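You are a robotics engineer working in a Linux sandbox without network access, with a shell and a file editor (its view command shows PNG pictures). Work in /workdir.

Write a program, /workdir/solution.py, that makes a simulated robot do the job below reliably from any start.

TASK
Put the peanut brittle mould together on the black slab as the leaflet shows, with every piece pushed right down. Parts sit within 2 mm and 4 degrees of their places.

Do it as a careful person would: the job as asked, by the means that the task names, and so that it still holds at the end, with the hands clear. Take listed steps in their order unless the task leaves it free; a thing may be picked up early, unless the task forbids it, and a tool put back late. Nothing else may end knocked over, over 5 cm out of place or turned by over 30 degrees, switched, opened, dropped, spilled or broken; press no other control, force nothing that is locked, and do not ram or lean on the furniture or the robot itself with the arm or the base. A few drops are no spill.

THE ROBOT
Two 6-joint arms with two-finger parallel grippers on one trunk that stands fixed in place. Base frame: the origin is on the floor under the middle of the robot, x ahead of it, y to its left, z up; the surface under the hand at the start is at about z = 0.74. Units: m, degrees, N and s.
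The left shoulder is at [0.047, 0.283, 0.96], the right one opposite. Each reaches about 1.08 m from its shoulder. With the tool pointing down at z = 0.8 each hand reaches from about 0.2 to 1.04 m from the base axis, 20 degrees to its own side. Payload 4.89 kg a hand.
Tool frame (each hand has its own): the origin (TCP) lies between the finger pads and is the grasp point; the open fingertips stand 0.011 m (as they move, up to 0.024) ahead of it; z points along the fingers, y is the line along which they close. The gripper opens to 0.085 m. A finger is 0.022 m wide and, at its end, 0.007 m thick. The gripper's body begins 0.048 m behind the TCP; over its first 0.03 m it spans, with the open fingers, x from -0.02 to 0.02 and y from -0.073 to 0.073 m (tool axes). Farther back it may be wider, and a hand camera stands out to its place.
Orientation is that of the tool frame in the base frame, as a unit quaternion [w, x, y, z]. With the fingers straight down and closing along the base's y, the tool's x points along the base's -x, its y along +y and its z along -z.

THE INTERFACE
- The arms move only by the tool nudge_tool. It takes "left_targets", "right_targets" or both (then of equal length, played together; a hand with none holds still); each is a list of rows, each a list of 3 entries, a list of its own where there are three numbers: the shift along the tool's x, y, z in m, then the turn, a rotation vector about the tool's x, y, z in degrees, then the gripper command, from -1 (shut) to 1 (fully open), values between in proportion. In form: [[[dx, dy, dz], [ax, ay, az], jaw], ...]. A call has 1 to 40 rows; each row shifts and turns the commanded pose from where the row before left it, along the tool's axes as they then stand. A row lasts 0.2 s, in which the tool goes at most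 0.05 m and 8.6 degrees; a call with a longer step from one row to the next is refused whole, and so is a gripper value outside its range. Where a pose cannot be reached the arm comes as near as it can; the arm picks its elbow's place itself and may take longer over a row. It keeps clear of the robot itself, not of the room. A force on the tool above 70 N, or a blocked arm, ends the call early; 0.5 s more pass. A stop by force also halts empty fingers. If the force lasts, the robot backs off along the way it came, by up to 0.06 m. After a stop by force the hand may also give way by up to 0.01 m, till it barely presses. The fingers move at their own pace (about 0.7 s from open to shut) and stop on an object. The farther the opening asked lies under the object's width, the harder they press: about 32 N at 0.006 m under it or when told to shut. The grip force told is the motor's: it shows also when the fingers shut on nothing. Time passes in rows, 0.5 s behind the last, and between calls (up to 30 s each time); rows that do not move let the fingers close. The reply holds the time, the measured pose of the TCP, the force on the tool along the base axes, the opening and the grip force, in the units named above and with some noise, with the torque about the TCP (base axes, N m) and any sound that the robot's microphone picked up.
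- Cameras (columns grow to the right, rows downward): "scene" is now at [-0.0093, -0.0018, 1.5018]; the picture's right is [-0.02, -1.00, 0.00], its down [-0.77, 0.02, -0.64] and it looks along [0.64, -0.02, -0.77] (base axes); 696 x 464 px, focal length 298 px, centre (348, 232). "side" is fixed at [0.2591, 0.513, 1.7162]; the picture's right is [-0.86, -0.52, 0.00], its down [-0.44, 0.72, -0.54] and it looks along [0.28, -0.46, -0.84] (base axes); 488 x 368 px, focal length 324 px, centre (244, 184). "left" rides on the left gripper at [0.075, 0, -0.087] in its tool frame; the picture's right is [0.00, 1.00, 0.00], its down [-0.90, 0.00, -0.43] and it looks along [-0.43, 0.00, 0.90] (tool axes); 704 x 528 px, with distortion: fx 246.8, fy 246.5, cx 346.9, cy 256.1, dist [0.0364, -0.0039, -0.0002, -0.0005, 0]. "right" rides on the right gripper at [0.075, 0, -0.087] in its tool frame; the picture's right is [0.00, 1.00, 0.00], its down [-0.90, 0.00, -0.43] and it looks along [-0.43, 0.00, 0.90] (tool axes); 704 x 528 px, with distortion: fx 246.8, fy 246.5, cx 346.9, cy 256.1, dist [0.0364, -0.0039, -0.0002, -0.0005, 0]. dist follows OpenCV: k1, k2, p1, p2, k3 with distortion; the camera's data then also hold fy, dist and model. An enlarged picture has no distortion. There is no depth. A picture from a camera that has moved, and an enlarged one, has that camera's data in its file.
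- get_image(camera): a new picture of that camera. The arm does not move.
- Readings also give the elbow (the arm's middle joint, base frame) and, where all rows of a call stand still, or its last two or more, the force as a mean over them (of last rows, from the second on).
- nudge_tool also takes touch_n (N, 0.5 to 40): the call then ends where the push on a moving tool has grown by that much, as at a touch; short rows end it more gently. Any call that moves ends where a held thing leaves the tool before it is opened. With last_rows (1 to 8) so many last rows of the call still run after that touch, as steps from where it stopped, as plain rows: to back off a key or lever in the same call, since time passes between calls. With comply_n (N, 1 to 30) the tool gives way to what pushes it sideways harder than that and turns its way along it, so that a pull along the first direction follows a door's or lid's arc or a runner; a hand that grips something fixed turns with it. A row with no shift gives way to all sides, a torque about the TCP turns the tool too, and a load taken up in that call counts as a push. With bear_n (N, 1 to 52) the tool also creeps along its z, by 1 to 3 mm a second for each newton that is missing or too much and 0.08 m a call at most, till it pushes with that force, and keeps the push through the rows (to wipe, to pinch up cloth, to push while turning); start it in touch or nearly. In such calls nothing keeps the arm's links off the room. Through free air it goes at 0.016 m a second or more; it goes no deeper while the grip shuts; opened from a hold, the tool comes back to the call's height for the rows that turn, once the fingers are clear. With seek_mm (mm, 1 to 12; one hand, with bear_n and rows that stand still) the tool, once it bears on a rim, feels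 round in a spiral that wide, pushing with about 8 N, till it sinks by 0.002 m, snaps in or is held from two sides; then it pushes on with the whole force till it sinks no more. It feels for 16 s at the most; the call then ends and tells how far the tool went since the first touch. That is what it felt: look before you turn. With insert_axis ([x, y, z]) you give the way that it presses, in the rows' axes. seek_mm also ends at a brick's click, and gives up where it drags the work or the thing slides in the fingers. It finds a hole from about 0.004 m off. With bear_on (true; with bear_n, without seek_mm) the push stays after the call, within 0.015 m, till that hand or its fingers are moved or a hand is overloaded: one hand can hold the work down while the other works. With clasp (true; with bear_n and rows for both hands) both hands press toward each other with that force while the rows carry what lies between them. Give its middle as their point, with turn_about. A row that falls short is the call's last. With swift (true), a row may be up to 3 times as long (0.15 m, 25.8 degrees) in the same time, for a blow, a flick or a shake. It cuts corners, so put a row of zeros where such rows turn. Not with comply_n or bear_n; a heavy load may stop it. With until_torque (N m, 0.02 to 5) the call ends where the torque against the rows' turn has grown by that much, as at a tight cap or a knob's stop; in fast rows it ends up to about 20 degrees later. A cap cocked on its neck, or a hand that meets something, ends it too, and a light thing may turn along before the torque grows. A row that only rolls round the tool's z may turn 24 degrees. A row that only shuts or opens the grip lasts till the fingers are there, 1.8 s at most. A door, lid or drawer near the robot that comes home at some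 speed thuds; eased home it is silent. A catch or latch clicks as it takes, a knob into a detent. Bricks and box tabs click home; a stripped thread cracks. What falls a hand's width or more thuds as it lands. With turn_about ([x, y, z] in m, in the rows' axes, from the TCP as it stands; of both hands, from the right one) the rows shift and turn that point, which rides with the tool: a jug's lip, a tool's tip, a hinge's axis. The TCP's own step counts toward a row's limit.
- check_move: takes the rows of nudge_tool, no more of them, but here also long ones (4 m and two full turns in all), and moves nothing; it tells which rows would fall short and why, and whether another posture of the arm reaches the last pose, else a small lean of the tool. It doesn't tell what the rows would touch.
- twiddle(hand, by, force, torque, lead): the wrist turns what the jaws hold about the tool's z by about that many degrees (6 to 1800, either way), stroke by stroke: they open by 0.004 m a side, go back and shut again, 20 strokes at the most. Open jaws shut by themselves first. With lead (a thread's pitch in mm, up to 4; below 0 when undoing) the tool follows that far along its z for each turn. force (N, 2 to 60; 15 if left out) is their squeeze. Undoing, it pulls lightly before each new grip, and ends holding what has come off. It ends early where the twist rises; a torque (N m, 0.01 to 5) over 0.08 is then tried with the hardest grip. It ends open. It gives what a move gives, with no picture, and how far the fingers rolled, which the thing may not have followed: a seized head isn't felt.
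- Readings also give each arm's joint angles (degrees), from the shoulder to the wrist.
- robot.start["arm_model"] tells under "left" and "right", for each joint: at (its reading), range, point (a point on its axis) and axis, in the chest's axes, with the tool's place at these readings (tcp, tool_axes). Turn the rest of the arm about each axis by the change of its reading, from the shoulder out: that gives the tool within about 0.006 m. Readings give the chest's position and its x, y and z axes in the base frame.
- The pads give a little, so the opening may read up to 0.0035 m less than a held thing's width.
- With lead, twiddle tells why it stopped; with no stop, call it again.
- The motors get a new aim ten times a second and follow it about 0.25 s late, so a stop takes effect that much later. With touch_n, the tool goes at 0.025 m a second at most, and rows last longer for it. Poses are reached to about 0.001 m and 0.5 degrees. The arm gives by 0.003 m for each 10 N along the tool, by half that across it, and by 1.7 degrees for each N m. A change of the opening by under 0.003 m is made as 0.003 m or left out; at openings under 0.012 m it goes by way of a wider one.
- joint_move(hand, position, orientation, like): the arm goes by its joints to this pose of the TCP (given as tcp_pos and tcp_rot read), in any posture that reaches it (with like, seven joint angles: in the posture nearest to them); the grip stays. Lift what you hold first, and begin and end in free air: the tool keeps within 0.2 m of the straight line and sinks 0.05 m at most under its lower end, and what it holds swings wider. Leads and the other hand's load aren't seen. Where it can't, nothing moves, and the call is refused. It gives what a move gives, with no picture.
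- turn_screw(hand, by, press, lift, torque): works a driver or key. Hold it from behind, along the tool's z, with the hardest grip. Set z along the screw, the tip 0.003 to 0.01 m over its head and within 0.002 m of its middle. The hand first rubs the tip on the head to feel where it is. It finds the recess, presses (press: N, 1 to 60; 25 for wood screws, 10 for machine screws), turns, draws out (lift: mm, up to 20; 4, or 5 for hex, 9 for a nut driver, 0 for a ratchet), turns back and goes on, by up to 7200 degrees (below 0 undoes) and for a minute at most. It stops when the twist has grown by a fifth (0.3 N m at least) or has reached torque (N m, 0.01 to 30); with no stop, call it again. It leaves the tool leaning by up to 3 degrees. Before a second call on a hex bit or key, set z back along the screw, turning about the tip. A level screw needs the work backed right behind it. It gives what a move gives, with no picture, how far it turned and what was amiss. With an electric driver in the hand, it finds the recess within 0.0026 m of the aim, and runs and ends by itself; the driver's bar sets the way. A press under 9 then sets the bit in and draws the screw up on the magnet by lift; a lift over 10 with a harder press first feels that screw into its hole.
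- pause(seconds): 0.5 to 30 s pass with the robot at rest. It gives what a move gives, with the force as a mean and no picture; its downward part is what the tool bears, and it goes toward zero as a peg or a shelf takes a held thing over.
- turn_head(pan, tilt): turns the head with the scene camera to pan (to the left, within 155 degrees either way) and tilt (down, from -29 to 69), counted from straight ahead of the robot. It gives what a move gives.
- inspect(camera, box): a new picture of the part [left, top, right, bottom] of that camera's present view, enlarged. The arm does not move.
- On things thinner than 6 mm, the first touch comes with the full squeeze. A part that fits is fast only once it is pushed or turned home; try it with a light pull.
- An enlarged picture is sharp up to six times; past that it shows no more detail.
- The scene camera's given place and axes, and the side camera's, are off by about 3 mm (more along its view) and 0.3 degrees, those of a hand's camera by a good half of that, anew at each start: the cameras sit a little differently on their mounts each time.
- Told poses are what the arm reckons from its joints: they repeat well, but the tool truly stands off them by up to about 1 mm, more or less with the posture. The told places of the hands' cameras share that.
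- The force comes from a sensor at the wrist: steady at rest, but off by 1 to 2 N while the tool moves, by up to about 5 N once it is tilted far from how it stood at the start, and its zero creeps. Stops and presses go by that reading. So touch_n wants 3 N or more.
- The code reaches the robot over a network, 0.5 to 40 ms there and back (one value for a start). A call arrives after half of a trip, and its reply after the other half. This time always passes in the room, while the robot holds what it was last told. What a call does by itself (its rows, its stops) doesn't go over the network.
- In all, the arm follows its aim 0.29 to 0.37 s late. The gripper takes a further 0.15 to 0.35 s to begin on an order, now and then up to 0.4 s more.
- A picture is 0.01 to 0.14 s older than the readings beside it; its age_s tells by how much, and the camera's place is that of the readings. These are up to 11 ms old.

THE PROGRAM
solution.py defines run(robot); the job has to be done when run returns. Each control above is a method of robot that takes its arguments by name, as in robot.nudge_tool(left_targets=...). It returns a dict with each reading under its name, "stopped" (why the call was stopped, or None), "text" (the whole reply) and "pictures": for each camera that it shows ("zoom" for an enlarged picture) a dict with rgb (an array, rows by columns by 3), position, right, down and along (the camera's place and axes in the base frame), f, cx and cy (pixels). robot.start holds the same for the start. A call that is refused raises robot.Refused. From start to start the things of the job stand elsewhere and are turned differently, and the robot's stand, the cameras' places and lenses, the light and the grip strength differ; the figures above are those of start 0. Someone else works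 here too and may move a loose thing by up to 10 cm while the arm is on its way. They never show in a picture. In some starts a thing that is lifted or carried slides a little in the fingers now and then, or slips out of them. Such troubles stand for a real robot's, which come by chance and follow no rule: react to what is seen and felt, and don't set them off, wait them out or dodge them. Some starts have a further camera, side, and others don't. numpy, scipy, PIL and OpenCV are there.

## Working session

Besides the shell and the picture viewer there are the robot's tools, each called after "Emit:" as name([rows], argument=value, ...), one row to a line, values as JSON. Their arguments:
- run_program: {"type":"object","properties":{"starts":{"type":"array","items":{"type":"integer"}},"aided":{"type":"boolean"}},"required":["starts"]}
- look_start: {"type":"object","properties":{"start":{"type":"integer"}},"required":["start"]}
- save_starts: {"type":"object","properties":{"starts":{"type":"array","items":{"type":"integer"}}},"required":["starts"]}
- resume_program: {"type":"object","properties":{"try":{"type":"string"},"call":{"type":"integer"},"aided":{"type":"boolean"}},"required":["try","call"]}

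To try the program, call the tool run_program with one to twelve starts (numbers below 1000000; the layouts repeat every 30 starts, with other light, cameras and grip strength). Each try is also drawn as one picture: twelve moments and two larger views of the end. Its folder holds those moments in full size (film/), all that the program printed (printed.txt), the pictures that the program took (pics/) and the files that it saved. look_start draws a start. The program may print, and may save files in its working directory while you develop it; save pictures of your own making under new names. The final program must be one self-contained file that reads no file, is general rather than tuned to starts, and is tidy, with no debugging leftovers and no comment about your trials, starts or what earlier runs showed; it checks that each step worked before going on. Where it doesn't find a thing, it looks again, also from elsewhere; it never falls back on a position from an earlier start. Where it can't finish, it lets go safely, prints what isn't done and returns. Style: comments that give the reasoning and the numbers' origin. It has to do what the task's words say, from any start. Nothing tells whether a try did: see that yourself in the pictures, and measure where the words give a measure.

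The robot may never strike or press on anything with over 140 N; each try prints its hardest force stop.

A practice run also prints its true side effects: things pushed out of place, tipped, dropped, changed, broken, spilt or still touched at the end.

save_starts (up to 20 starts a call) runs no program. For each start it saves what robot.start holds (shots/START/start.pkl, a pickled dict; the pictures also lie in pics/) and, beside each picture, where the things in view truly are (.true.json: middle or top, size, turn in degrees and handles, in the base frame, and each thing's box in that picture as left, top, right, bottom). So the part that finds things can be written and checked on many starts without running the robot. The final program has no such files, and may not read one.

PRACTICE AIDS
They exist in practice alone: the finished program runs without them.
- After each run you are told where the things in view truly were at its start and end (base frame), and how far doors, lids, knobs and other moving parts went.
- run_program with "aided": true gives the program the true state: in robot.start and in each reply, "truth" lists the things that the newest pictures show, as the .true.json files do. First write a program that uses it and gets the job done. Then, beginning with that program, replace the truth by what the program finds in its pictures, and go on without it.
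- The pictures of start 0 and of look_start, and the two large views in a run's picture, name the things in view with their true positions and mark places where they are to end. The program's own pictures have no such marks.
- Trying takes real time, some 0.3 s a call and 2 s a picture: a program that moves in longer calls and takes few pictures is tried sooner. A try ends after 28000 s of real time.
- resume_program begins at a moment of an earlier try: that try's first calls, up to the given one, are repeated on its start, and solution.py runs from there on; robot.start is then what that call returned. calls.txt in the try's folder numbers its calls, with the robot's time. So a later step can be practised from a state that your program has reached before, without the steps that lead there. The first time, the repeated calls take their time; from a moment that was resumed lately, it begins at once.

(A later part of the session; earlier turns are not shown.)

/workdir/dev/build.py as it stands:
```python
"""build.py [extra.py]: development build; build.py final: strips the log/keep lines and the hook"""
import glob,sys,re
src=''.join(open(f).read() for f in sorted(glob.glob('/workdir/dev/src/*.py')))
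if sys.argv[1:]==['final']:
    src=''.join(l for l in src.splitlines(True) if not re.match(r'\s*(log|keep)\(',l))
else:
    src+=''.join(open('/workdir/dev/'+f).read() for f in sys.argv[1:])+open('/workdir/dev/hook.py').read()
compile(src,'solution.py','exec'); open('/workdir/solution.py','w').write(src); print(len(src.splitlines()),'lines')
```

View /tmp/tr0.png

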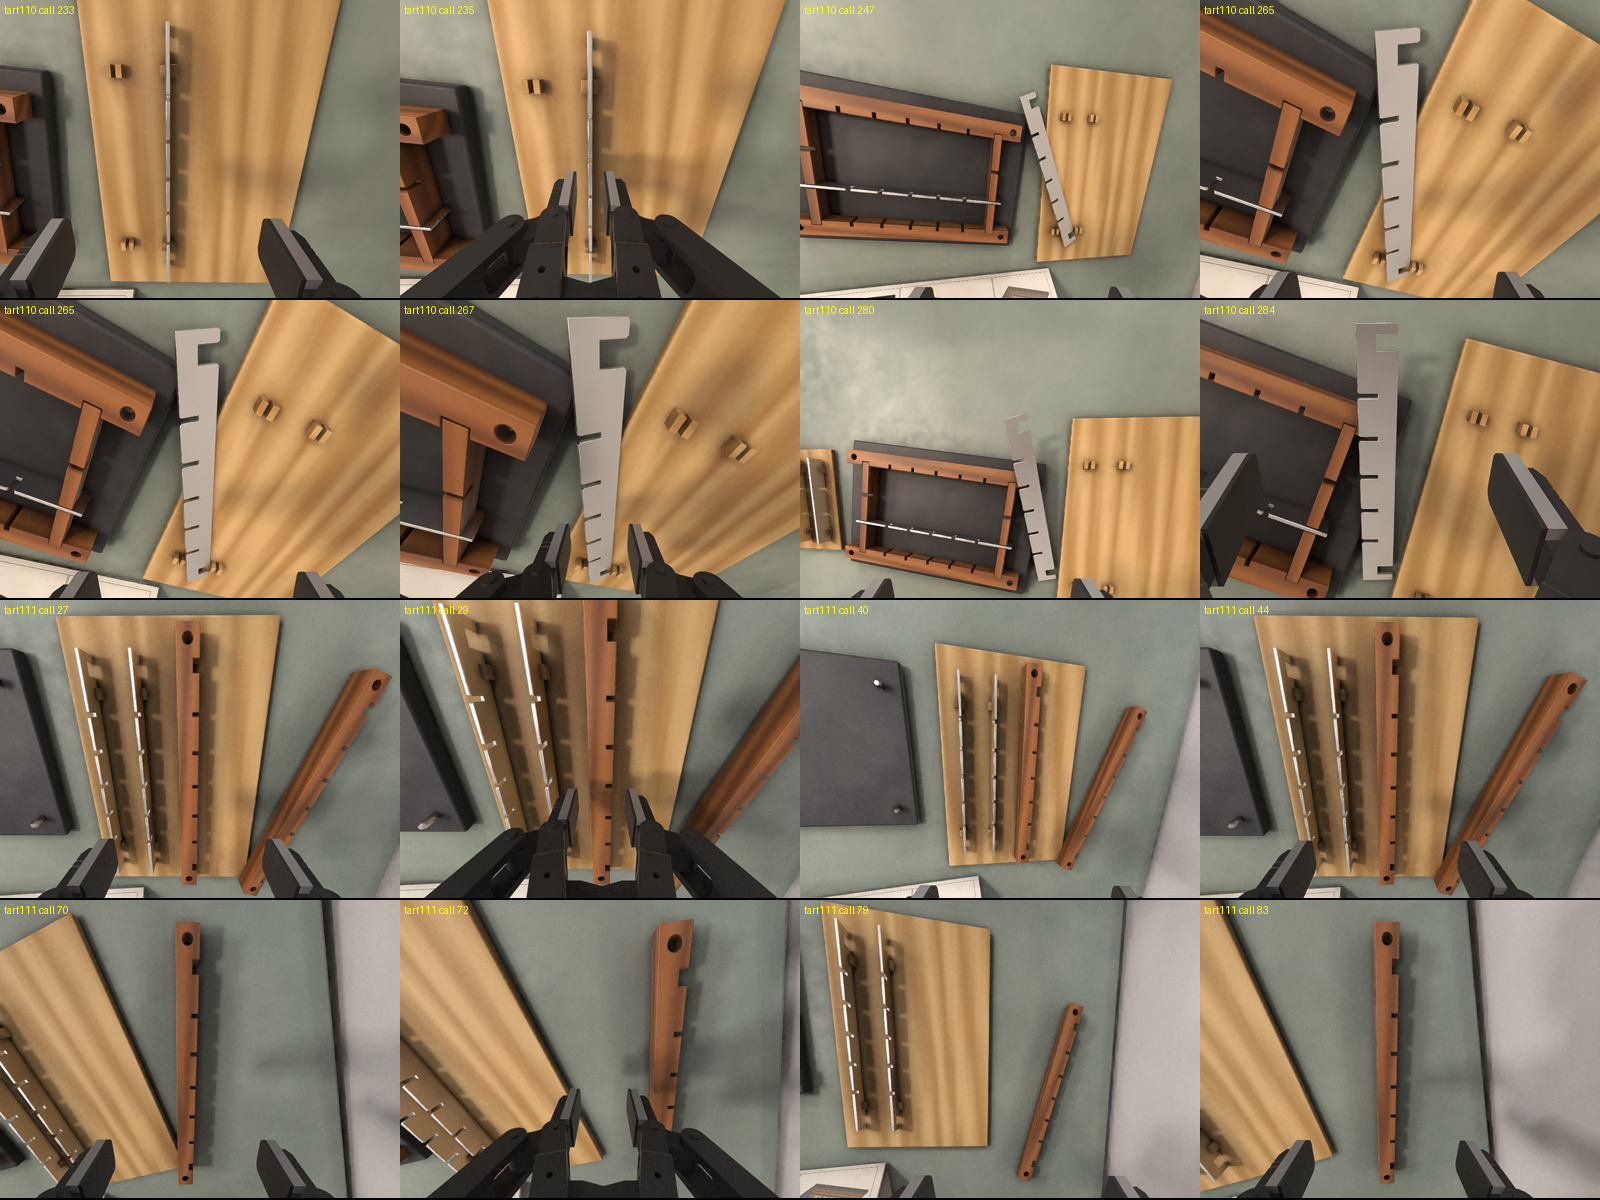

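View /tmp/tr1.png

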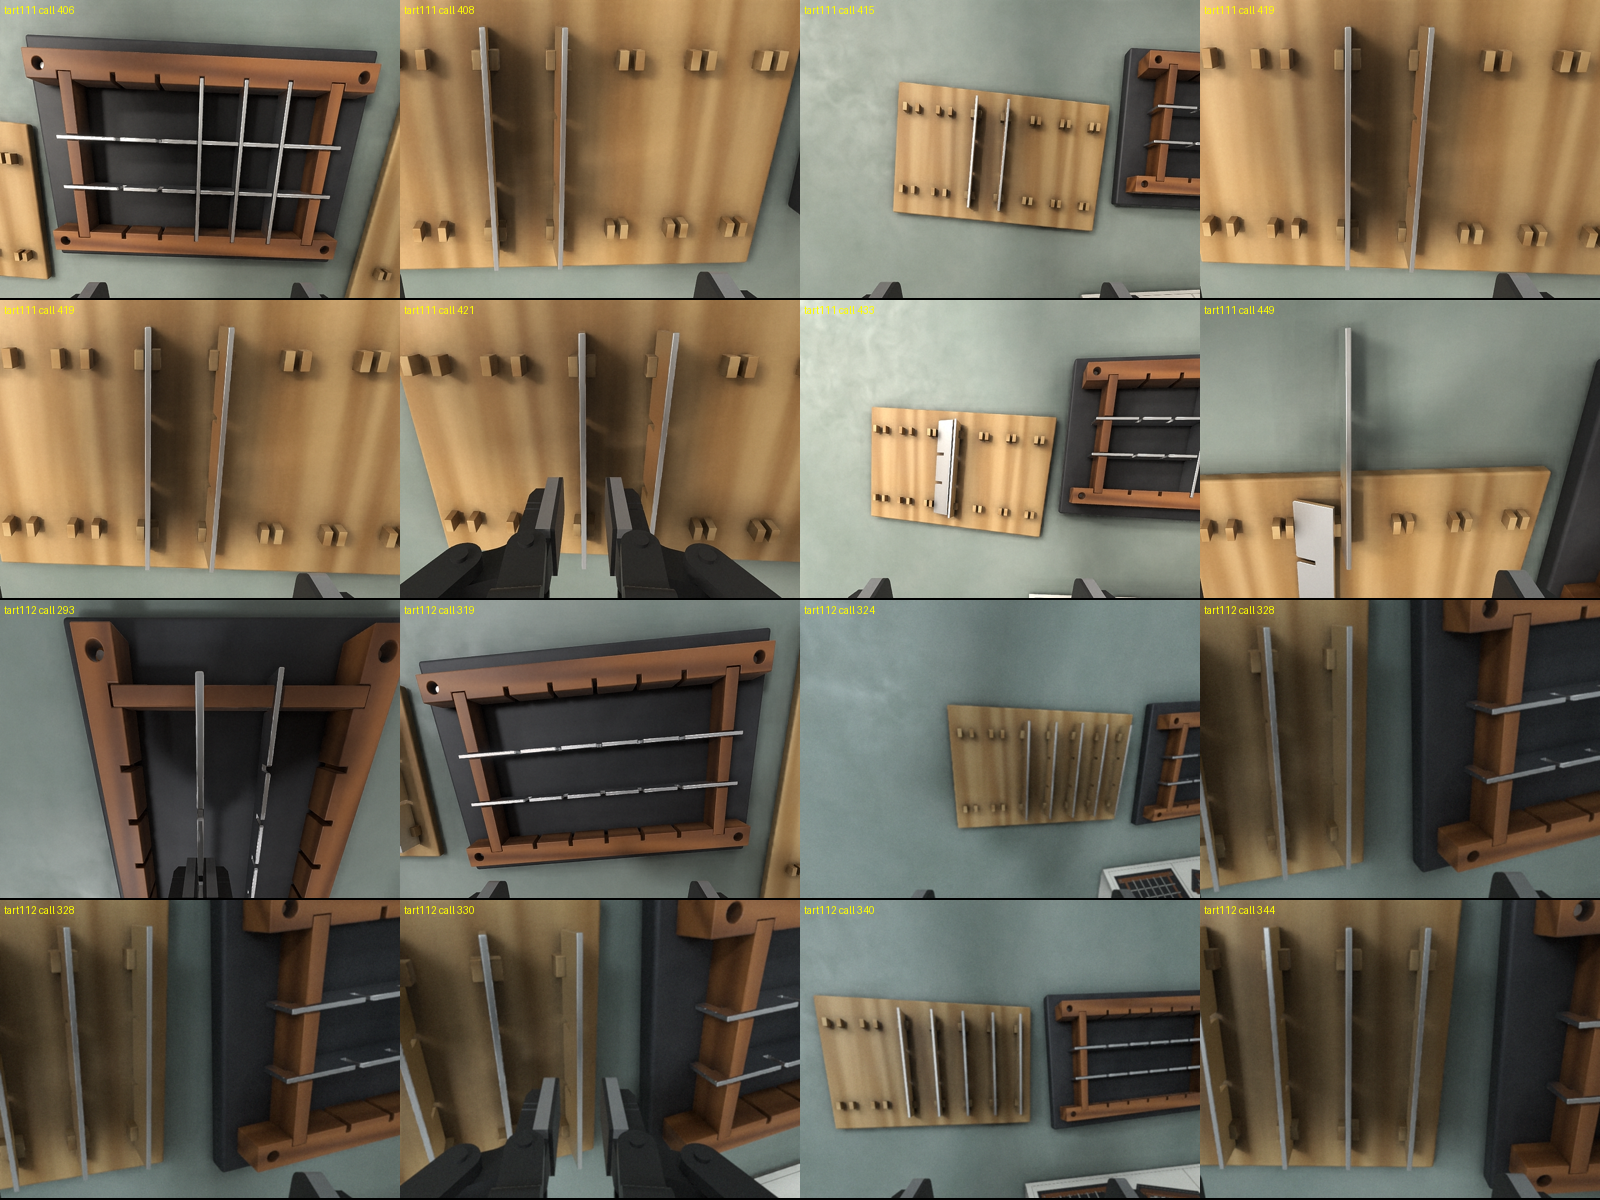

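View /tmp/tr2.png

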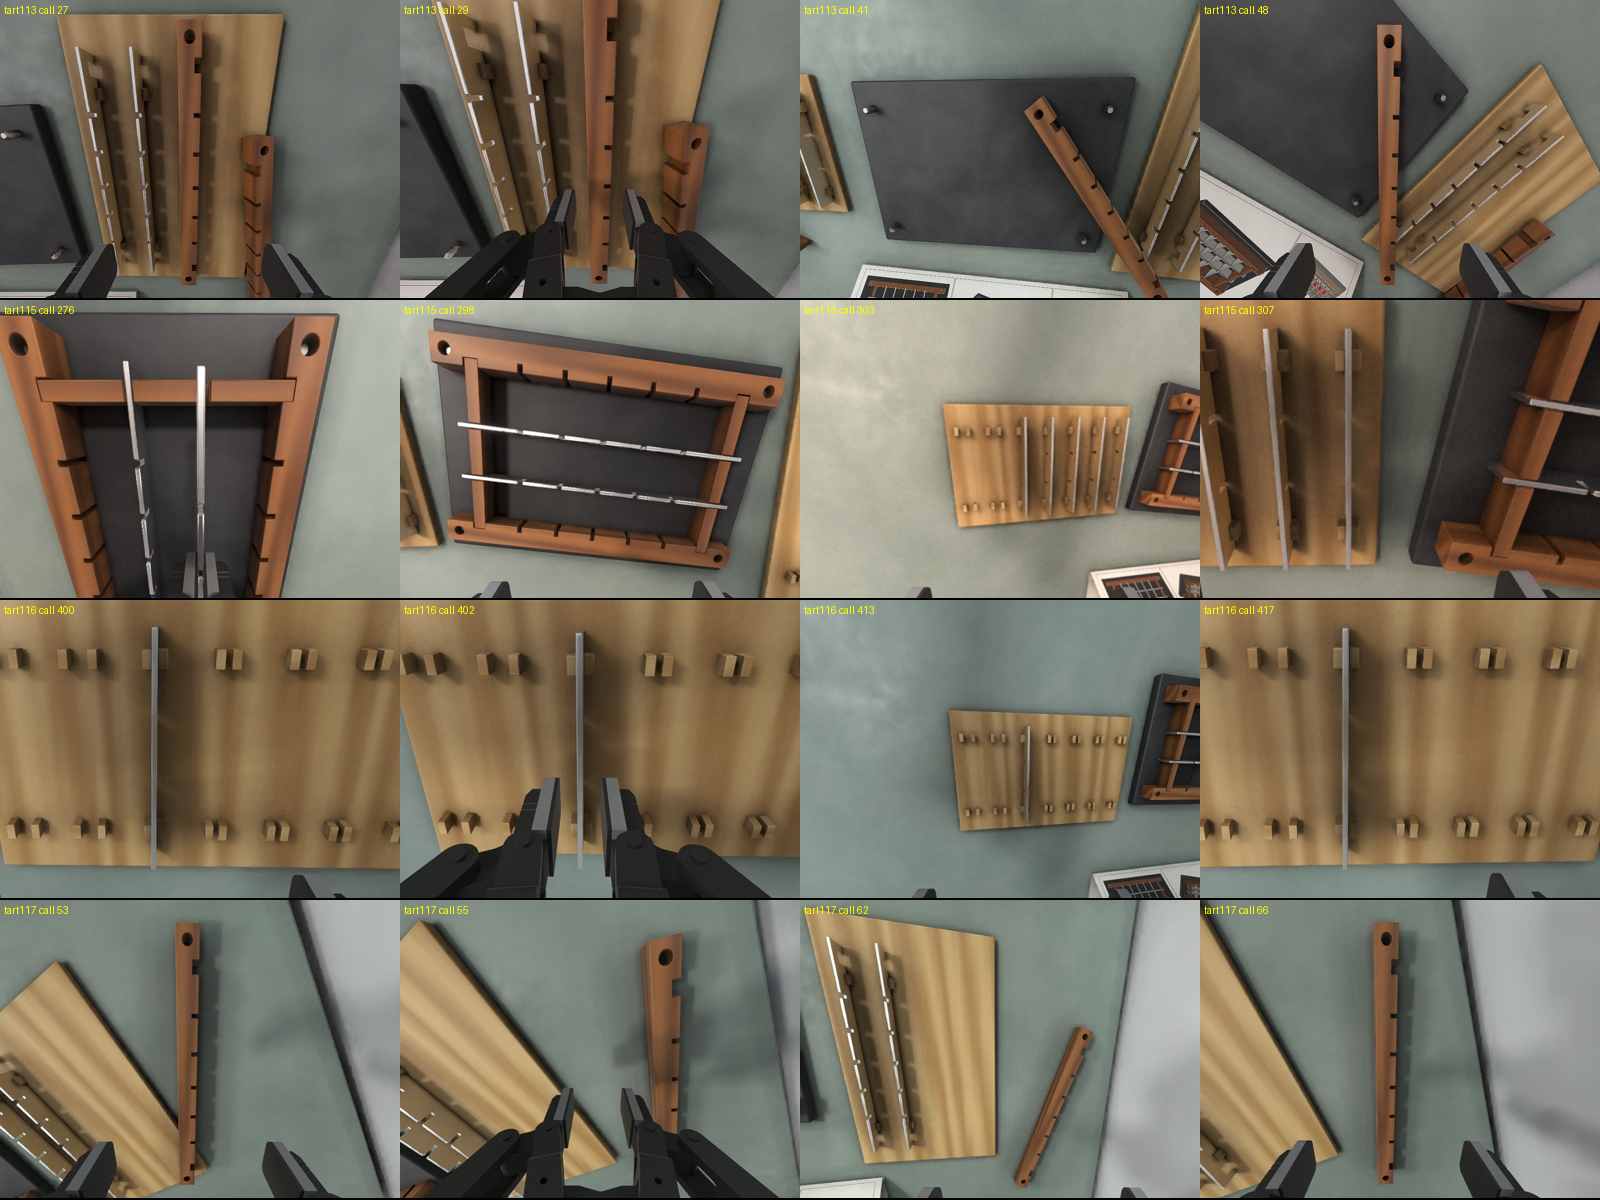

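View /tmp/tr3.png

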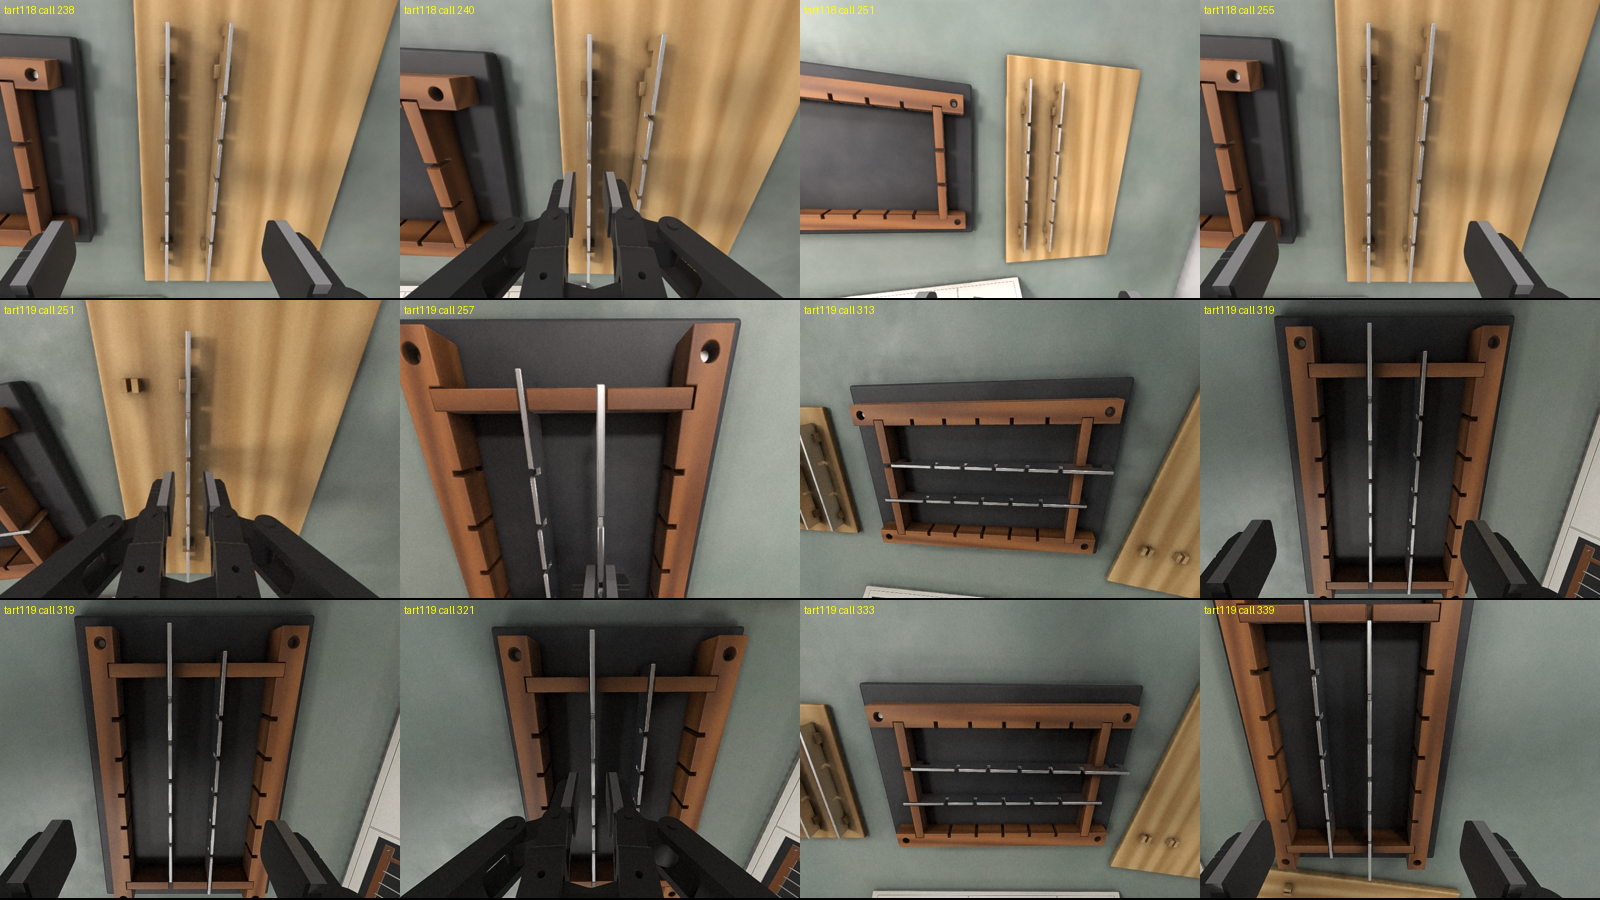

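```bash
cd /workdir; python3 dev/build.py
```

```text
2106 lines
```

Emit:
run_program(starts=[119,200,203,207,211,214,217,220,223,228], aided=true)

```text
start 119: the program ran to its end; ended at 1358 s after 600 calls; force stops 0; side effects: none; picture: runs/066_start119/film.png
truly, at the start (base frame, m): stone slab middle [0.668, -0.01, 0.759], turned -90.0 degrees; grooved rail middle [0.711, 0.415, 0.76], turned -169.0 degrees; grooved rail middle [0.688, 0.304, 0.764], turned 170.0 degrees; long divider middle [0.68, 0.257, 0.764], turned -10.0 degrees; long divider middle [0.673, 0.213, 0.764], turned -10.0 degrees; end wall middle [0.709, -0.558, 0.754], turned -9.0 degrees; end wall middle [0.729, -0.508, 0.745], turned -170.0 degrees; short divider middle [0.675, -0.227, 0.764], turned -1.0 degrees; short divider middle [0.675, -0.266, 0.764], turned -1.0 degrees; short divider middle [0.674, -0.305, 0.764], turned -1.0 degrees; short divider middle [0.674, -0.344, 0.764], turned -1.0 degrees; short divider middle [0.673, -0.383, 0.764], turned -1.0 degrees; divider board middle [0.674, -0.347, 0.75], turned -91.0 degrees; rail board middle [0.685, 0.286, 0.75], turned -100.0 degrees
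truly, at the end (base frame, m): stone slab middle [0.671, -0.01, 0.759], turned -90.0 degrees; grooved rail middle [0.598, -0.01, 0.772], turned 90.0 degrees; grooved rail middle [0.744, -0.01, 0.772], turned -90.0 degrees; long divider middle [0.65, -0.01, 0.772], turned 90.0 degrees; long divider middle [0.692, -0.01, 0.772], turned -90.0 degrees; end wall middle [0.67, 0.098, 0.772], turned 0.0 degrees; end wall middle [0.671, -0.118, 0.772], turned 0.0 degrees; short divider middle [0.67, 0.06, 0.772], turned 0.0 degrees; short divider middle [0.671, 0.025, 0.772], turned 0.0 degrees; short divider middle [0.671, -0.01, 0.772], turned 0.0 degrees; short divider middle [0.671, -0.045, 0.772], turned 0.0 degrees; short divider middle [0.671, -0.08, 0.772], turned 0.0 degrees; napkin middle [0.457, -0.729, 0.755], its own corners [[0.482, -0.704, 0.74], [0.526, -0.764, 0.759], [0.469, -0.86, 0.741], [0.345, -0.639, 0.741]], 38% lying open; rail board middle [0.685, 0.286, 0.75], turned -100.0 degrees; divider board middle [0.674, -0.339, 0.75], turned -90.0 degrees

start 200: the program ran to its end; ended at 1285 s after 564 calls; force stops 1, the hardest at 70 N; side effects: none; picture: runs/066_start200/film.png
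truly, at the start (base frame, m): stone slab middle [0.596, 0.027, 0.759], turned -98.0 degrees; grooved rail middle [0.544, 0.408, 0.764], turned -15.0 degrees; grooved rail middle [0.608, 0.336, 0.764], turned 179.0 degrees; long divider middle [0.607, 0.288, 0.764], turned -1.0 degrees; long divider middle [0.606, 0.244, 0.764], turned -1.0 degrees; end wall middle [0.493, -0.445, 0.763], turned -94.0 degrees; end wall middle [0.557, -0.492, 0.759], turned 123.0 degrees; short divider middle [0.575, -0.175, 0.764], turned 0.0 degrees; short divider middle [0.575, -0.214, 0.764], turned 0.0 degrees; short divider middle [0.575, -0.253, 0.764], turned 0.0 degrees; short divider middle [0.575, -0.292, 0.764], turned 0.0 degrees; short divider middle [0.575, -0.331, 0.764], turned 0.0 degrees; divider board middle [0.575, -0.295, 0.75], turned -90.0 degrees; leaflet middle [0.87, 0.03, 0.873], turned -90.0 degrees; rail board middle [0.608, 0.318, 0.75], turned -91.0 degrees
truly, at the end (base frame, m): stone slab middle [0.598, 0.027, 0.759], turned -97.0 degrees; grooved rail middle [0.526, 0.037, 0.772], turned 83.0 degrees; grooved rail middle [0.671, 0.018, 0.772], turned -97.0 degrees; long divider middle [0.578, 0.03, 0.772], turned 83.0 degrees; long divider middle [0.619, 0.025, 0.772], turned 83.0 degrees; end wall middle [0.585, -0.08, 0.772], turned 172.0 degrees; end wall middle [0.613, 0.134, 0.772], turned 172.0 degrees; short divider middle [0.608, 0.097, 0.772], turned -8.0 degrees; short divider middle [0.603, 0.062, 0.772], turned -8.0 degrees; short divider middle [0.599, 0.027, 0.772], turned -8.0 degrees; short divider middle [0.594, -0.007, 0.772], turned -8.0 degrees; short divider middle [0.59, -0.042, 0.772], turned -8.0 degrees; rail board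 middle [0.608, 0.319, 0.75], turned -91.0 degrees; napkin middle [0.357, -0.679, 0.755], its own corners [[0.382, -0.654, 0.74], [0.426, -0.714, 0.759], [0.369, -0.81, 0.741], [0.245, -0.589, 0.741]], 38% lying open; divider board middle [0.575, -0.287, 0.75], turned -90.0 degrees

start 203: the program ran to its end; ended at 1277 s after 540 calls; force stops 0; side effects: none; picture: runs/066_start203/film.png
truly, at the start (base frame, m): stone slab middle [0.648, 0.149, 0.759], turned -90.0 degrees; grooved rail middle [0.725, 0.536, 0.763], turned 7.0 degrees; grooved rail middle [0.635, 0.452, 0.764], turned 177.0 degrees; long divider middle [0.633, 0.404, 0.764], turned -3.0 degrees; long divider middle [0.631, 0.36, 0.764], turned -3.0 degrees; end wall middle [0.745, -0.211, 0.754], turned 68.0 degrees; end wall middle [0.558, -0.371, 0.759], turned 32.0 degrees; short divider middle [0.625, -0.075, 0.764], turned 0.0 degrees; short divider middle [0.625, -0.114, 0.764], turned 0.0 degrees; short divider middle [0.625, -0.153, 0.764], turned 0.0 degrees; short divider middle [0.625, -0.192, 0.764], turned 0.0 degrees; short divider middle [0.625, -0.231, 0.764], turned 0.0 degrees; divider board middle [0.625, -0.195, 0.75], turned -90.0 degrees; rail board middle [0.635, 0.434, 0.75], turned -93.0 degrees; leaflet middle [0.907, 0.146, 0.873], turned -92.0 degrees
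truly, at the end (base frame, m): stone slab middle [0.649, 0.149, 0.759], turned -90.0 degrees; grooved rail middle [0.576, 0.15, 0.772], turned 90.0 degrees; grooved rail middle [0.722, 0.15, 0.772], turned -90.0 degrees; long divider middle [0.629, 0.15, 0.772], turned -90.0 degrees; long divider middle [0.67, 0.15, 0.772], turned 90.0 degrees; end wall middle [0.649, 0.258, 0.772], turned 0.0 degrees; end wall middle [0.649, 0.042, 0.772], turned 0.0 degrees; short divider middle [0.65, 0.22, 0.772], turned 0.0 degrees; short divider middle [0.65, 0.185, 0.772], turned 0.0 degrees; short divider middle [0.65, 0.15, 0.772], turned 0.0 degrees; short divider middle [0.65, 0.115, 0.772], turned 0.0 degrees; short divider middle [0.65, 0.08, 0.772], turned 0.0 degrees; napkin middle [0.406, -0.579, 0.755], its own corners [[0.432, -0.554, 0.74], [0.476, -0.614, 0.759], [0.418, -0.71, 0.741], [0.295, -0.489, 0.741]], 38% lying open; rail board middle [0.635, 0.434, 0.75], turned -93.0 degrees; divider board middle [0.625, -0.196, 0.75], turned -90.0 degrees

start 207: the program ran to its end; ended at 1322 s after 582 calls; force stops 0; side effects: none; picture: runs/066_start207/film.png
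truly, at the start (base frame, m): stone slab middle [0.561, 0.085, 0.759], turned -95.0 degrees; grooved rail middle [0.616, 0.521, 0.76], turned 147.0 degrees; grooved rail middle [0.598, 0.395, 0.764], turned 178.0 degrees; long divider middle [0.597, 0.347, 0.764], turned -2.0 degrees; long divider middle [0.595, 0.303, 0.764], turned -2.0 degrees; end wall middle [0.667, -0.409, 0.762], turned 104.0 degrees; end wall middle [0.53, -0.41, 0.761], turned 132.0 degrees; short divider middle [0.594, -0.127, 0.764], turned 0.0 degrees; short divider middle [0.593, -0.166, 0.764], turned 0.0 degrees; short divider middle [0.593, -0.205, 0.764], turned 0.0 degrees; short divider middle [0.593, -0.244, 0.764], turned 0.0 degrees; short divider middle [0.592, -0.283, 0.764], turned 0.0 degrees; divider board middle [0.593, -0.247, 0.75], turned -90.0 degrees; leaflet middle [0.87, 0.08, 0.873], turned -90.0 degrees; rail board middle [0.598, 0.377, 0.75], turned -92.0 degrees
truly, at the end (base frame, m): stone slab middle [0.564, 0.086, 0.759], turned -95.0 degrees; grooved rail middle [0.491, 0.092, 0.772], turned 85.0 degrees; grooved rail middle [0.637, 0.079, 0.772], turned -95.0 degrees; long divider middle [0.543, 0.087, 0.772], turned 85.0 degrees; long divider middle [0.585, 0.083, 0.772], turned 85.0 degrees; end wall middle [0.555, -0.022, 0.772], turned 175.0 degrees; end wall middle [0.574, 0.193, 0.772], turned 175.0 degrees; short divider middle [0.571, 0.155, 0.772], turned -5.0 degrees; short divider middle [0.567, 0.12, 0.772], turned -5.0 degrees; short divider middle [0.565, 0.086, 0.772], turned -5.0 degrees; short divider middle [0.562, 0.051, 0.772], turned -5.0 degrees; short divider middle [0.559, 0.016, 0.772], turned -5.0 degrees; rail board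 middle [0.598, 0.377, 0.75], turned -92.0 degrees; napkin middle [0.356, -0.629, 0.755], its own corners [[0.382, -0.604, 0.74], [0.426, -0.664, 0.759], [0.368, -0.76, 0.741], [0.245, -0.539, 0.741]], 38% lying open; divider board middle [0.593, -0.247, 0.75], turned -90.0 degrees

start 211: the program ran to its end; ended at 1356 s after 603 calls; force stops 0; side effects: none; picture: runs/066_start211/film.png
truly, at the start (base frame, m): stone slab middle [0.562, 0.095, 0.759], turned -94.0 degrees; grooved rail middle [0.607, 0.446, 0.764], turned -1.0 degrees; grooved rail middle [0.606, 0.394, 0.764], turned 179.0 degrees; long divider middle [0.605, 0.346, 0.764], turned -1.0 degrees; long divider middle [0.604, 0.302, 0.764], turned -1.0 degrees; end wall middle [0.572, -0.429, 0.745], turned -134.0 degrees; end wall middle [0.64, -0.393, 0.762], turned 84.0 degrees; short divider middle [0.597, -0.108, 0.764], turned -5.0 degrees; short divider middle [0.594, -0.147, 0.764], turned -5.0 degrees; short divider middle [0.591, -0.186, 0.764], turned -5.0 degrees; short divider middle [0.587, -0.225, 0.764], turned -5.0 degrees; short divider middle [0.584, -0.264, 0.764], turned -5.0 degrees; leaflet middle [0.87, 0.08, 0.873], turned -90.0 degrees; rail board middle [0.605, 0.376, 0.75], turned -91.0 degrees; divider board middle [0.587, -0.228, 0.75], turned -95.0 degrees
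truly, at the end (base frame, m): stone slab middle [0.563, 0.095, 0.759], turned -94.0 degrees; grooved rail middle [0.49, 0.101, 0.772], turned 86.0 degrees; grooved rail middle [0.636, 0.091, 0.772], turned -94.0 degrees; long divider middle [0.542, 0.097, 0.772], turned 86.0 degrees; long divider middle [0.584, 0.094, 0.772], turned 86.0 degrees; end wall middle [0.556, -0.012, 0.772], turned -4.0 degrees; end wall middle [0.57, 0.204, 0.772], turned -4.0 degrees; short divider middle [0.568, 0.166, 0.772], turned -4.0 degrees; short divider middle [0.566, 0.131, 0.772], turned -4.0 degrees; short divider middle [0.563, 0.096, 0.772], turned -4.0 degrees; short divider middle [0.561, 0.061, 0.772], turned -4.0 degrees; short divider middle [0.559, 0.026, 0.772], turned -4.0 degrees; rail board middle [0.605, 0.376, 0.75], turned -91.0 degrees; napkin middle [0.356, -0.629, 0.755], its own corners [[0.382, -0.604, 0.74], [0.426, -0.664, 0.759], [0.368, -0.76, 0.741], [0.245, -0.539, 0.741]], 38% lying open; divider board middle [0.587, -0.228, 0.75], turned -95.0 degrees

start 214: the program ran to its end; ended at 1343 s after 597 calls; force stops 0; side effects: none; picture: runs/066_start214/film.png
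truly, at the start (base frame, m): stone slab middle [0.596, -0.035, 0.759], turned -91.0 degrees; grooved rail middle [0.63, 0.438, 0.751], turned 13.0 degrees; grooved rail middle [0.597, 0.306, 0.764], turned -179.0 degrees; long divider middle [0.598, 0.258, 0.764], turned 1.0 degrees; long divider middle [0.599, 0.214, 0.764], turned 1.0 degrees; end wall middle [0.496, -0.425, 0.764], turned 4.0 degrees; end wall middle [0.551, -0.551, 0.754], turned -32.0 degrees; short divider middle [0.575, -0.226, 0.764], turned 1.0 degrees; short divider middle [0.575, -0.265, 0.764], turned 1.0 degrees; short divider middle [0.575, -0.304, 0.764], turned 1.0 degrees; short divider middle [0.575, -0.343, 0.764], turned 1.0 degrees; short divider middle [0.575, -0.382, 0.764], turned 1.0 degrees; divider board middle [0.575, -0.346, 0.75], turned -89.0 degrees; leaflet middle [0.871, -0.042, 0.873], turned -90.0 degrees; rail board middle [0.597, 0.288, 0.75], turned -89.0 degrees
truly, at the end (base frame, m): stone slab middle [0.598, -0.035, 0.759], turned -91.0 degrees; grooved rail middle [0.525, -0.033, 0.772], turned -91.0 degrees; grooved rail middle [0.671, -0.036, 0.772], turned -91.0 degrees; long divider middle [0.577, -0.034, 0.772], turned 89.0 degrees; long divider middle [0.619, -0.035, 0.772], turned 89.0 degrees; end wall middle [0.6, 0.073, 0.772], turned -1.0 degrees; end wall middle [0.596, -0.143, 0.772], turned -1.0 degrees; short divider middle [0.597, -0.105, 0.772], turned -1.0 degrees; short divider middle [0.599, 0.035, 0.772], turned -1.0 degrees; short divider middle [0.599, 0.0, 0.772], turned -1.0 degrees; short divider middle [0.598, -0.035, 0.772], turned -1.0 degrees; short divider middle [0.598, -0.07, 0.772], turned -1.0 degrees; rail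 board middle [0.597, 0.288, 0.75], turned -89.0 degrees; napkin middle [0.356, -0.729, 0.755], its own corners [[0.382, -0.704, 0.74], [0.426, -0.764, 0.759], [0.368, -0.86, 0.741], [0.245, -0.639, 0.741]], 38% lying open; divider board middle [0.575, -0.344, 0.75], turned -89.0 degrees

start 217: the program ran to its end; ended at 1236 s after 551 calls; force stops 0; side effects: none; picture: runs/066_start217/film.png
truly, at the start (base frame, m): stone slab middle [0.639, 0.133, 0.759], turned -87.0 degrees; grooved rail middle [0.665, 0.49, 0.764], turned 0.0 degrees; grooved rail middle [0.665, 0.438, 0.764], turned 180.0 degrees; long divider middle [0.665, 0.39, 0.764], turned 0.0 degrees; long divider middle [0.665, 0.346, 0.764], turned 0.0 degrees; end wall middle [0.531, -0.297, 0.754], turned 89.0 degrees; end wall middle [0.629, -0.362, 0.76], turned 70.0 degrees; short divider middle [0.628, -0.061, 0.764], turned 1.0 degrees; short divider middle [0.629, -0.1, 0.764], turned 1.0 degrees; short divider middle [0.63, -0.139, 0.764], turned 1.0 degrees; short divider middle [0.631, -0.178, 0.764], turned 1.0 degrees; short divider middle [0.632, -0.217, 0.764], turned 1.0 degrees; divider board middle [0.631, -0.181, 0.75], turned -89.0 degrees; rail board middle [0.665, 0.42, 0.75], turned -90.0 degrees
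truly, at the end (base frame, m): stone slab middle [0.641, 0.133, 0.759], turned -87.0 degrees; grooved rail middle [0.568, 0.13, 0.772], turned 93.0 degrees; grooved rail middle [0.714, 0.137, 0.772], turned -87.0 degrees; long divider middle [0.62, 0.132, 0.772], turned -87.0 degrees; long divider middle [0.662, 0.134, 0.772], turned -87.0 degrees; end wall middle [0.636, 0.241, 0.772], turned 3.0 degrees; end wall middle [0.646, 0.026, 0.772], turned 3.0 degrees; short divider middle [0.638, 0.203, 0.772], turned 3.0 degrees; short divider middle [0.64, 0.168, 0.772], turned 3.0 degrees; short divider middle [0.641, 0.134, 0.772], turned 3.0 degrees; short divider middle [0.643, 0.099, 0.772], turned 3.0 degrees; short divider middle [0.644, 0.064, 0.772], turned 3.0 degrees; napkin middle [0.406, -0.579, 0.755], its own corners [[0.432, -0.554, 0.74], [0.476, -0.614, 0.759], [0.418, -0.71, 0.741], [0.295, -0.489, 0.741]], 38% lying open; rail board middle [0.665, 0.42, 0.75], turned -90.0 degrees; divider board middle [0.631, -0.183, 0.75], turned -89.0 degrees

start 220: the program ran to its end; ended at 1539 s after 661 calls; force stops 0; side effects: none; picture: runs/066_start220/film.png
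truly, at the start (base frame, m): stone slab middle [0.597, 0.093, 0.759], turned -87.0 degrees; grooved rail middle [0.659, 0.51, 0.762], turned -15.0 degrees; grooved rail middle [0.596, 0.404, 0.764], turned -174.0 degrees; long divider middle [0.602, 0.357, 0.764], turned 6.0 degrees; long divider middle [0.607, 0.313, 0.764], turned 6.0 degrees; end wall middle [0.63, -0.447, 0.754], turned 159.0 degrees; end wall middle [0.573, -0.346, 0.764], turned 0.0 degrees; short divider middle [0.573, -0.107, 0.764], turned 0.0 degrees; short divider middle [0.573, -0.146, 0.764], turned 0.0 degrees; short divider middle [0.573, -0.185, 0.764], turned 0.0 degrees; short divider middle [0.573, -0.224, 0.764], turned 0.0 degrees; short divider middle [0.573, -0.263, 0.764], turned 0.0 degrees; divider board middle [0.573, -0.227, 0.75], turned -90.0 degrees; rail board middle [0.598, 0.386, 0.75], turned -84.0 degrees; leaflet middle [0.87, 0.08, 0.873], turned -90.0 degrees
truly, at the end (base frame, m): stone slab middle [0.599, 0.094, 0.759], turned -87.0 degrees; grooved rail middle [0.527, 0.091, 0.772], turned 92.0 degrees; grooved rail middle [0.673, 0.097, 0.772], turned -87.0 degrees; long divider middle [0.579, 0.093, 0.772], turned -87.0 degrees; long divider middle [0.621, 0.095, 0.772], turned -87.0 degrees; end wall middle [0.605, -0.014, 0.772], turned -178.0 degrees; end wall middle [0.595, 0.202, 0.772], turned 2.0 degrees; short divider middle [0.597, 0.164, 0.772], turned 2.0 degrees; short divider middle [0.603, 0.024, 0.772], turned -178.0 degrees; short divider middle [0.599, 0.129, 0.772], turned 2.0 degrees; short divider middle [0.6, 0.094, 0.772], turned 2.0 degrees; short divider middle [0.602, 0.059, 0.772], turned 2.0 degrees; rail board middle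 [0.598, 0.386, 0.75], turned -84.0 degrees; napkin middle [0.356, -0.629, 0.755], its own corners [[0.382, -0.604, 0.74], [0.426, -0.664, 0.759], [0.368, -0.76, 0.741], [0.245, -0.539, 0.741]], 38% lying open; divider board middle [0.573, -0.222, 0.75], turned -90.0 degrees

start 223: the program ran to its end; ended at 1332 s after 578 calls; force stops 0; side effects: none; picture: runs/066_start223/film.png
truly, at the start (base frame, m): stone slab middle [0.579, 0.024, 0.759], turned -95.0 degrees; grooved rail middle [0.637, 0.485, 0.754], turned -172.0 degrees; grooved rail middle [0.588, 0.338, 0.764], turned 178.0 degrees; long divider middle [0.586, 0.29, 0.764], turned -2.0 degrees; long divider middle [0.584, 0.246, 0.764], turned -2.0 degrees; end wall middle [0.515, -0.48, 0.754], turned -151.0 degrees; end wall middle [0.679, -0.448, 0.754], turned -128.0 degrees; short divider middle [0.594, -0.171, 0.764], turned 0.0 degrees; short divider middle [0.594, -0.21, 0.764], turned 0.0 degrees; short divider middle [0.594, -0.249, 0.764], turned 0.0 degrees; short divider middle [0.594, -0.288, 0.764], turned 0.0 degrees; short divider middle [0.594, -0.327, 0.764], turned 0.0 degrees; leaflet middle [0.858, 0.062, 0.873], turned -90.0 degrees; rail board middle [0.587, 0.32, 0.75], turned -92.0 degrees; divider board middle [0.594, -0.291, 0.75], turned -90.0 degrees
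truly, at the end (base frame, m): stone slab middle [0.58, 0.025, 0.759], turned -95.0 degrees; grooved rail middle [0.508, 0.031, 0.772], turned 85.0 degrees; grooved rail middle [0.654, 0.019, 0.772], turned -95.0 degrees; long divider middle [0.56, 0.027, 0.772], turned 85.0 degrees; long divider middle [0.602, 0.023, 0.772], turned 85.0 degrees; end wall middle [0.572, -0.083, 0.772], turned 175.0 degrees; end wall middle [0.59, 0.133, 0.772], turned 175.0 degrees; short divider middle [0.587, 0.095, 0.772], turned -5.0 degrees; short divider middle [0.584, 0.06, 0.772], turned -5.0 degrees; short divider middle [0.581, 0.025, 0.772], turned -5.0 degrees; short divider middle [0.578, -0.01, 0.772], turned -5.0 degrees; short divider middle [0.575, -0.045, 0.772], turned -5.0 degrees; rail board middle [0.587, 0.32, 0.75], turned -92.0 degrees; napkin middle [0.357, -0.679, 0.755], its own corners [[0.382, -0.654, 0.74], [0.426, -0.714, 0.759], [0.369, -0.81, 0.741], [0.245, -0.589, 0.741]], 38% lying open; divider board middle [0.594, -0.291, 0.75], turned -90.0 degrees

start 228: the program ran to its end; ended at 1146 s after 511 calls; force stops 0; side effects: none; picture: runs/066_start228/film.png
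truly, at the start (base frame, m): stone slab middle [0.625, 0.125, 0.759], turned -83.0 degrees; grooved rail middle [0.597, 0.579, 0.761], turned 151.0 degrees; grooved rail middle [0.644, 0.46, 0.764], turned -169.0 degrees; long divider middle [0.653, 0.413, 0.764], turned 11.0 degrees; long divider middle [0.661, 0.369, 0.764], turned 11.0 degrees; end wall middle [0.625, -0.272, 0.764], turned 0.0 degrees; end wall middle [0.609, -0.389, 0.76], turned -85.0 degrees; short divider middle [0.625, -0.075, 0.764], turned 0.0 degrees; short divider middle [0.625, -0.114, 0.764], turned 0.0 degrees; short divider middle [0.625, -0.153, 0.764], turned 0.0 degrees; short divider middle [0.625, -0.192, 0.764], turned 0.0 degrees; short divider middle [0.625, -0.231, 0.764], turned 0.0 degrees; divider board middle [0.625, -0.195, 0.75], turned -90.0 degrees; rail board middle [0.647, 0.442, 0.75], turned -79.0 degrees; leaflet middle [0.92, 0.13, 0.873], turned -90.0 degrees
truly, at the end (base frame, m): stone slab middle [0.626, 0.126, 0.759], turned -83.0 degrees; grooved rail middle [0.554, 0.118, 0.772], turned 97.0 degrees; grooved rail middle [0.699, 0.135, 0.772], turned -83.0 degrees; long divider middle [0.606, 0.124, 0.772], turned -83.0 degrees; long divider middle [0.647, 0.129, 0.772], turned -83.0 degrees; end wall middle [0.614, 0.233, 0.772], turned 7.0 degrees; end wall middle [0.639, 0.019, 0.772], turned 7.0 degrees; short divider middle [0.619, 0.196, 0.772], turned 7.0 degrees; short divider middle [0.623, 0.161, 0.772], turned 7.0 degrees; short divider middle [0.627, 0.126, 0.772], turned 7.0 degrees; short divider middle [0.631, 0.091, 0.772], turned 7.0 degrees; short divider middle [0.635, 0.057, 0.772], turned 7.0 degrees; napkin middle [0.406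, -0.579, 0.755], its own corners [[0.432, -0.554, 0.74], [0.476, -0.614, 0.759], [0.418, -0.71, 0.741], [0.295, -0.489, 0.741]], 38% lying open; rail board middle [0.647, 0.442, 0.75], turned -79.0 degrees; divider board middle [0.625, -0.195, 0.75], turned -90.0 degrees
```

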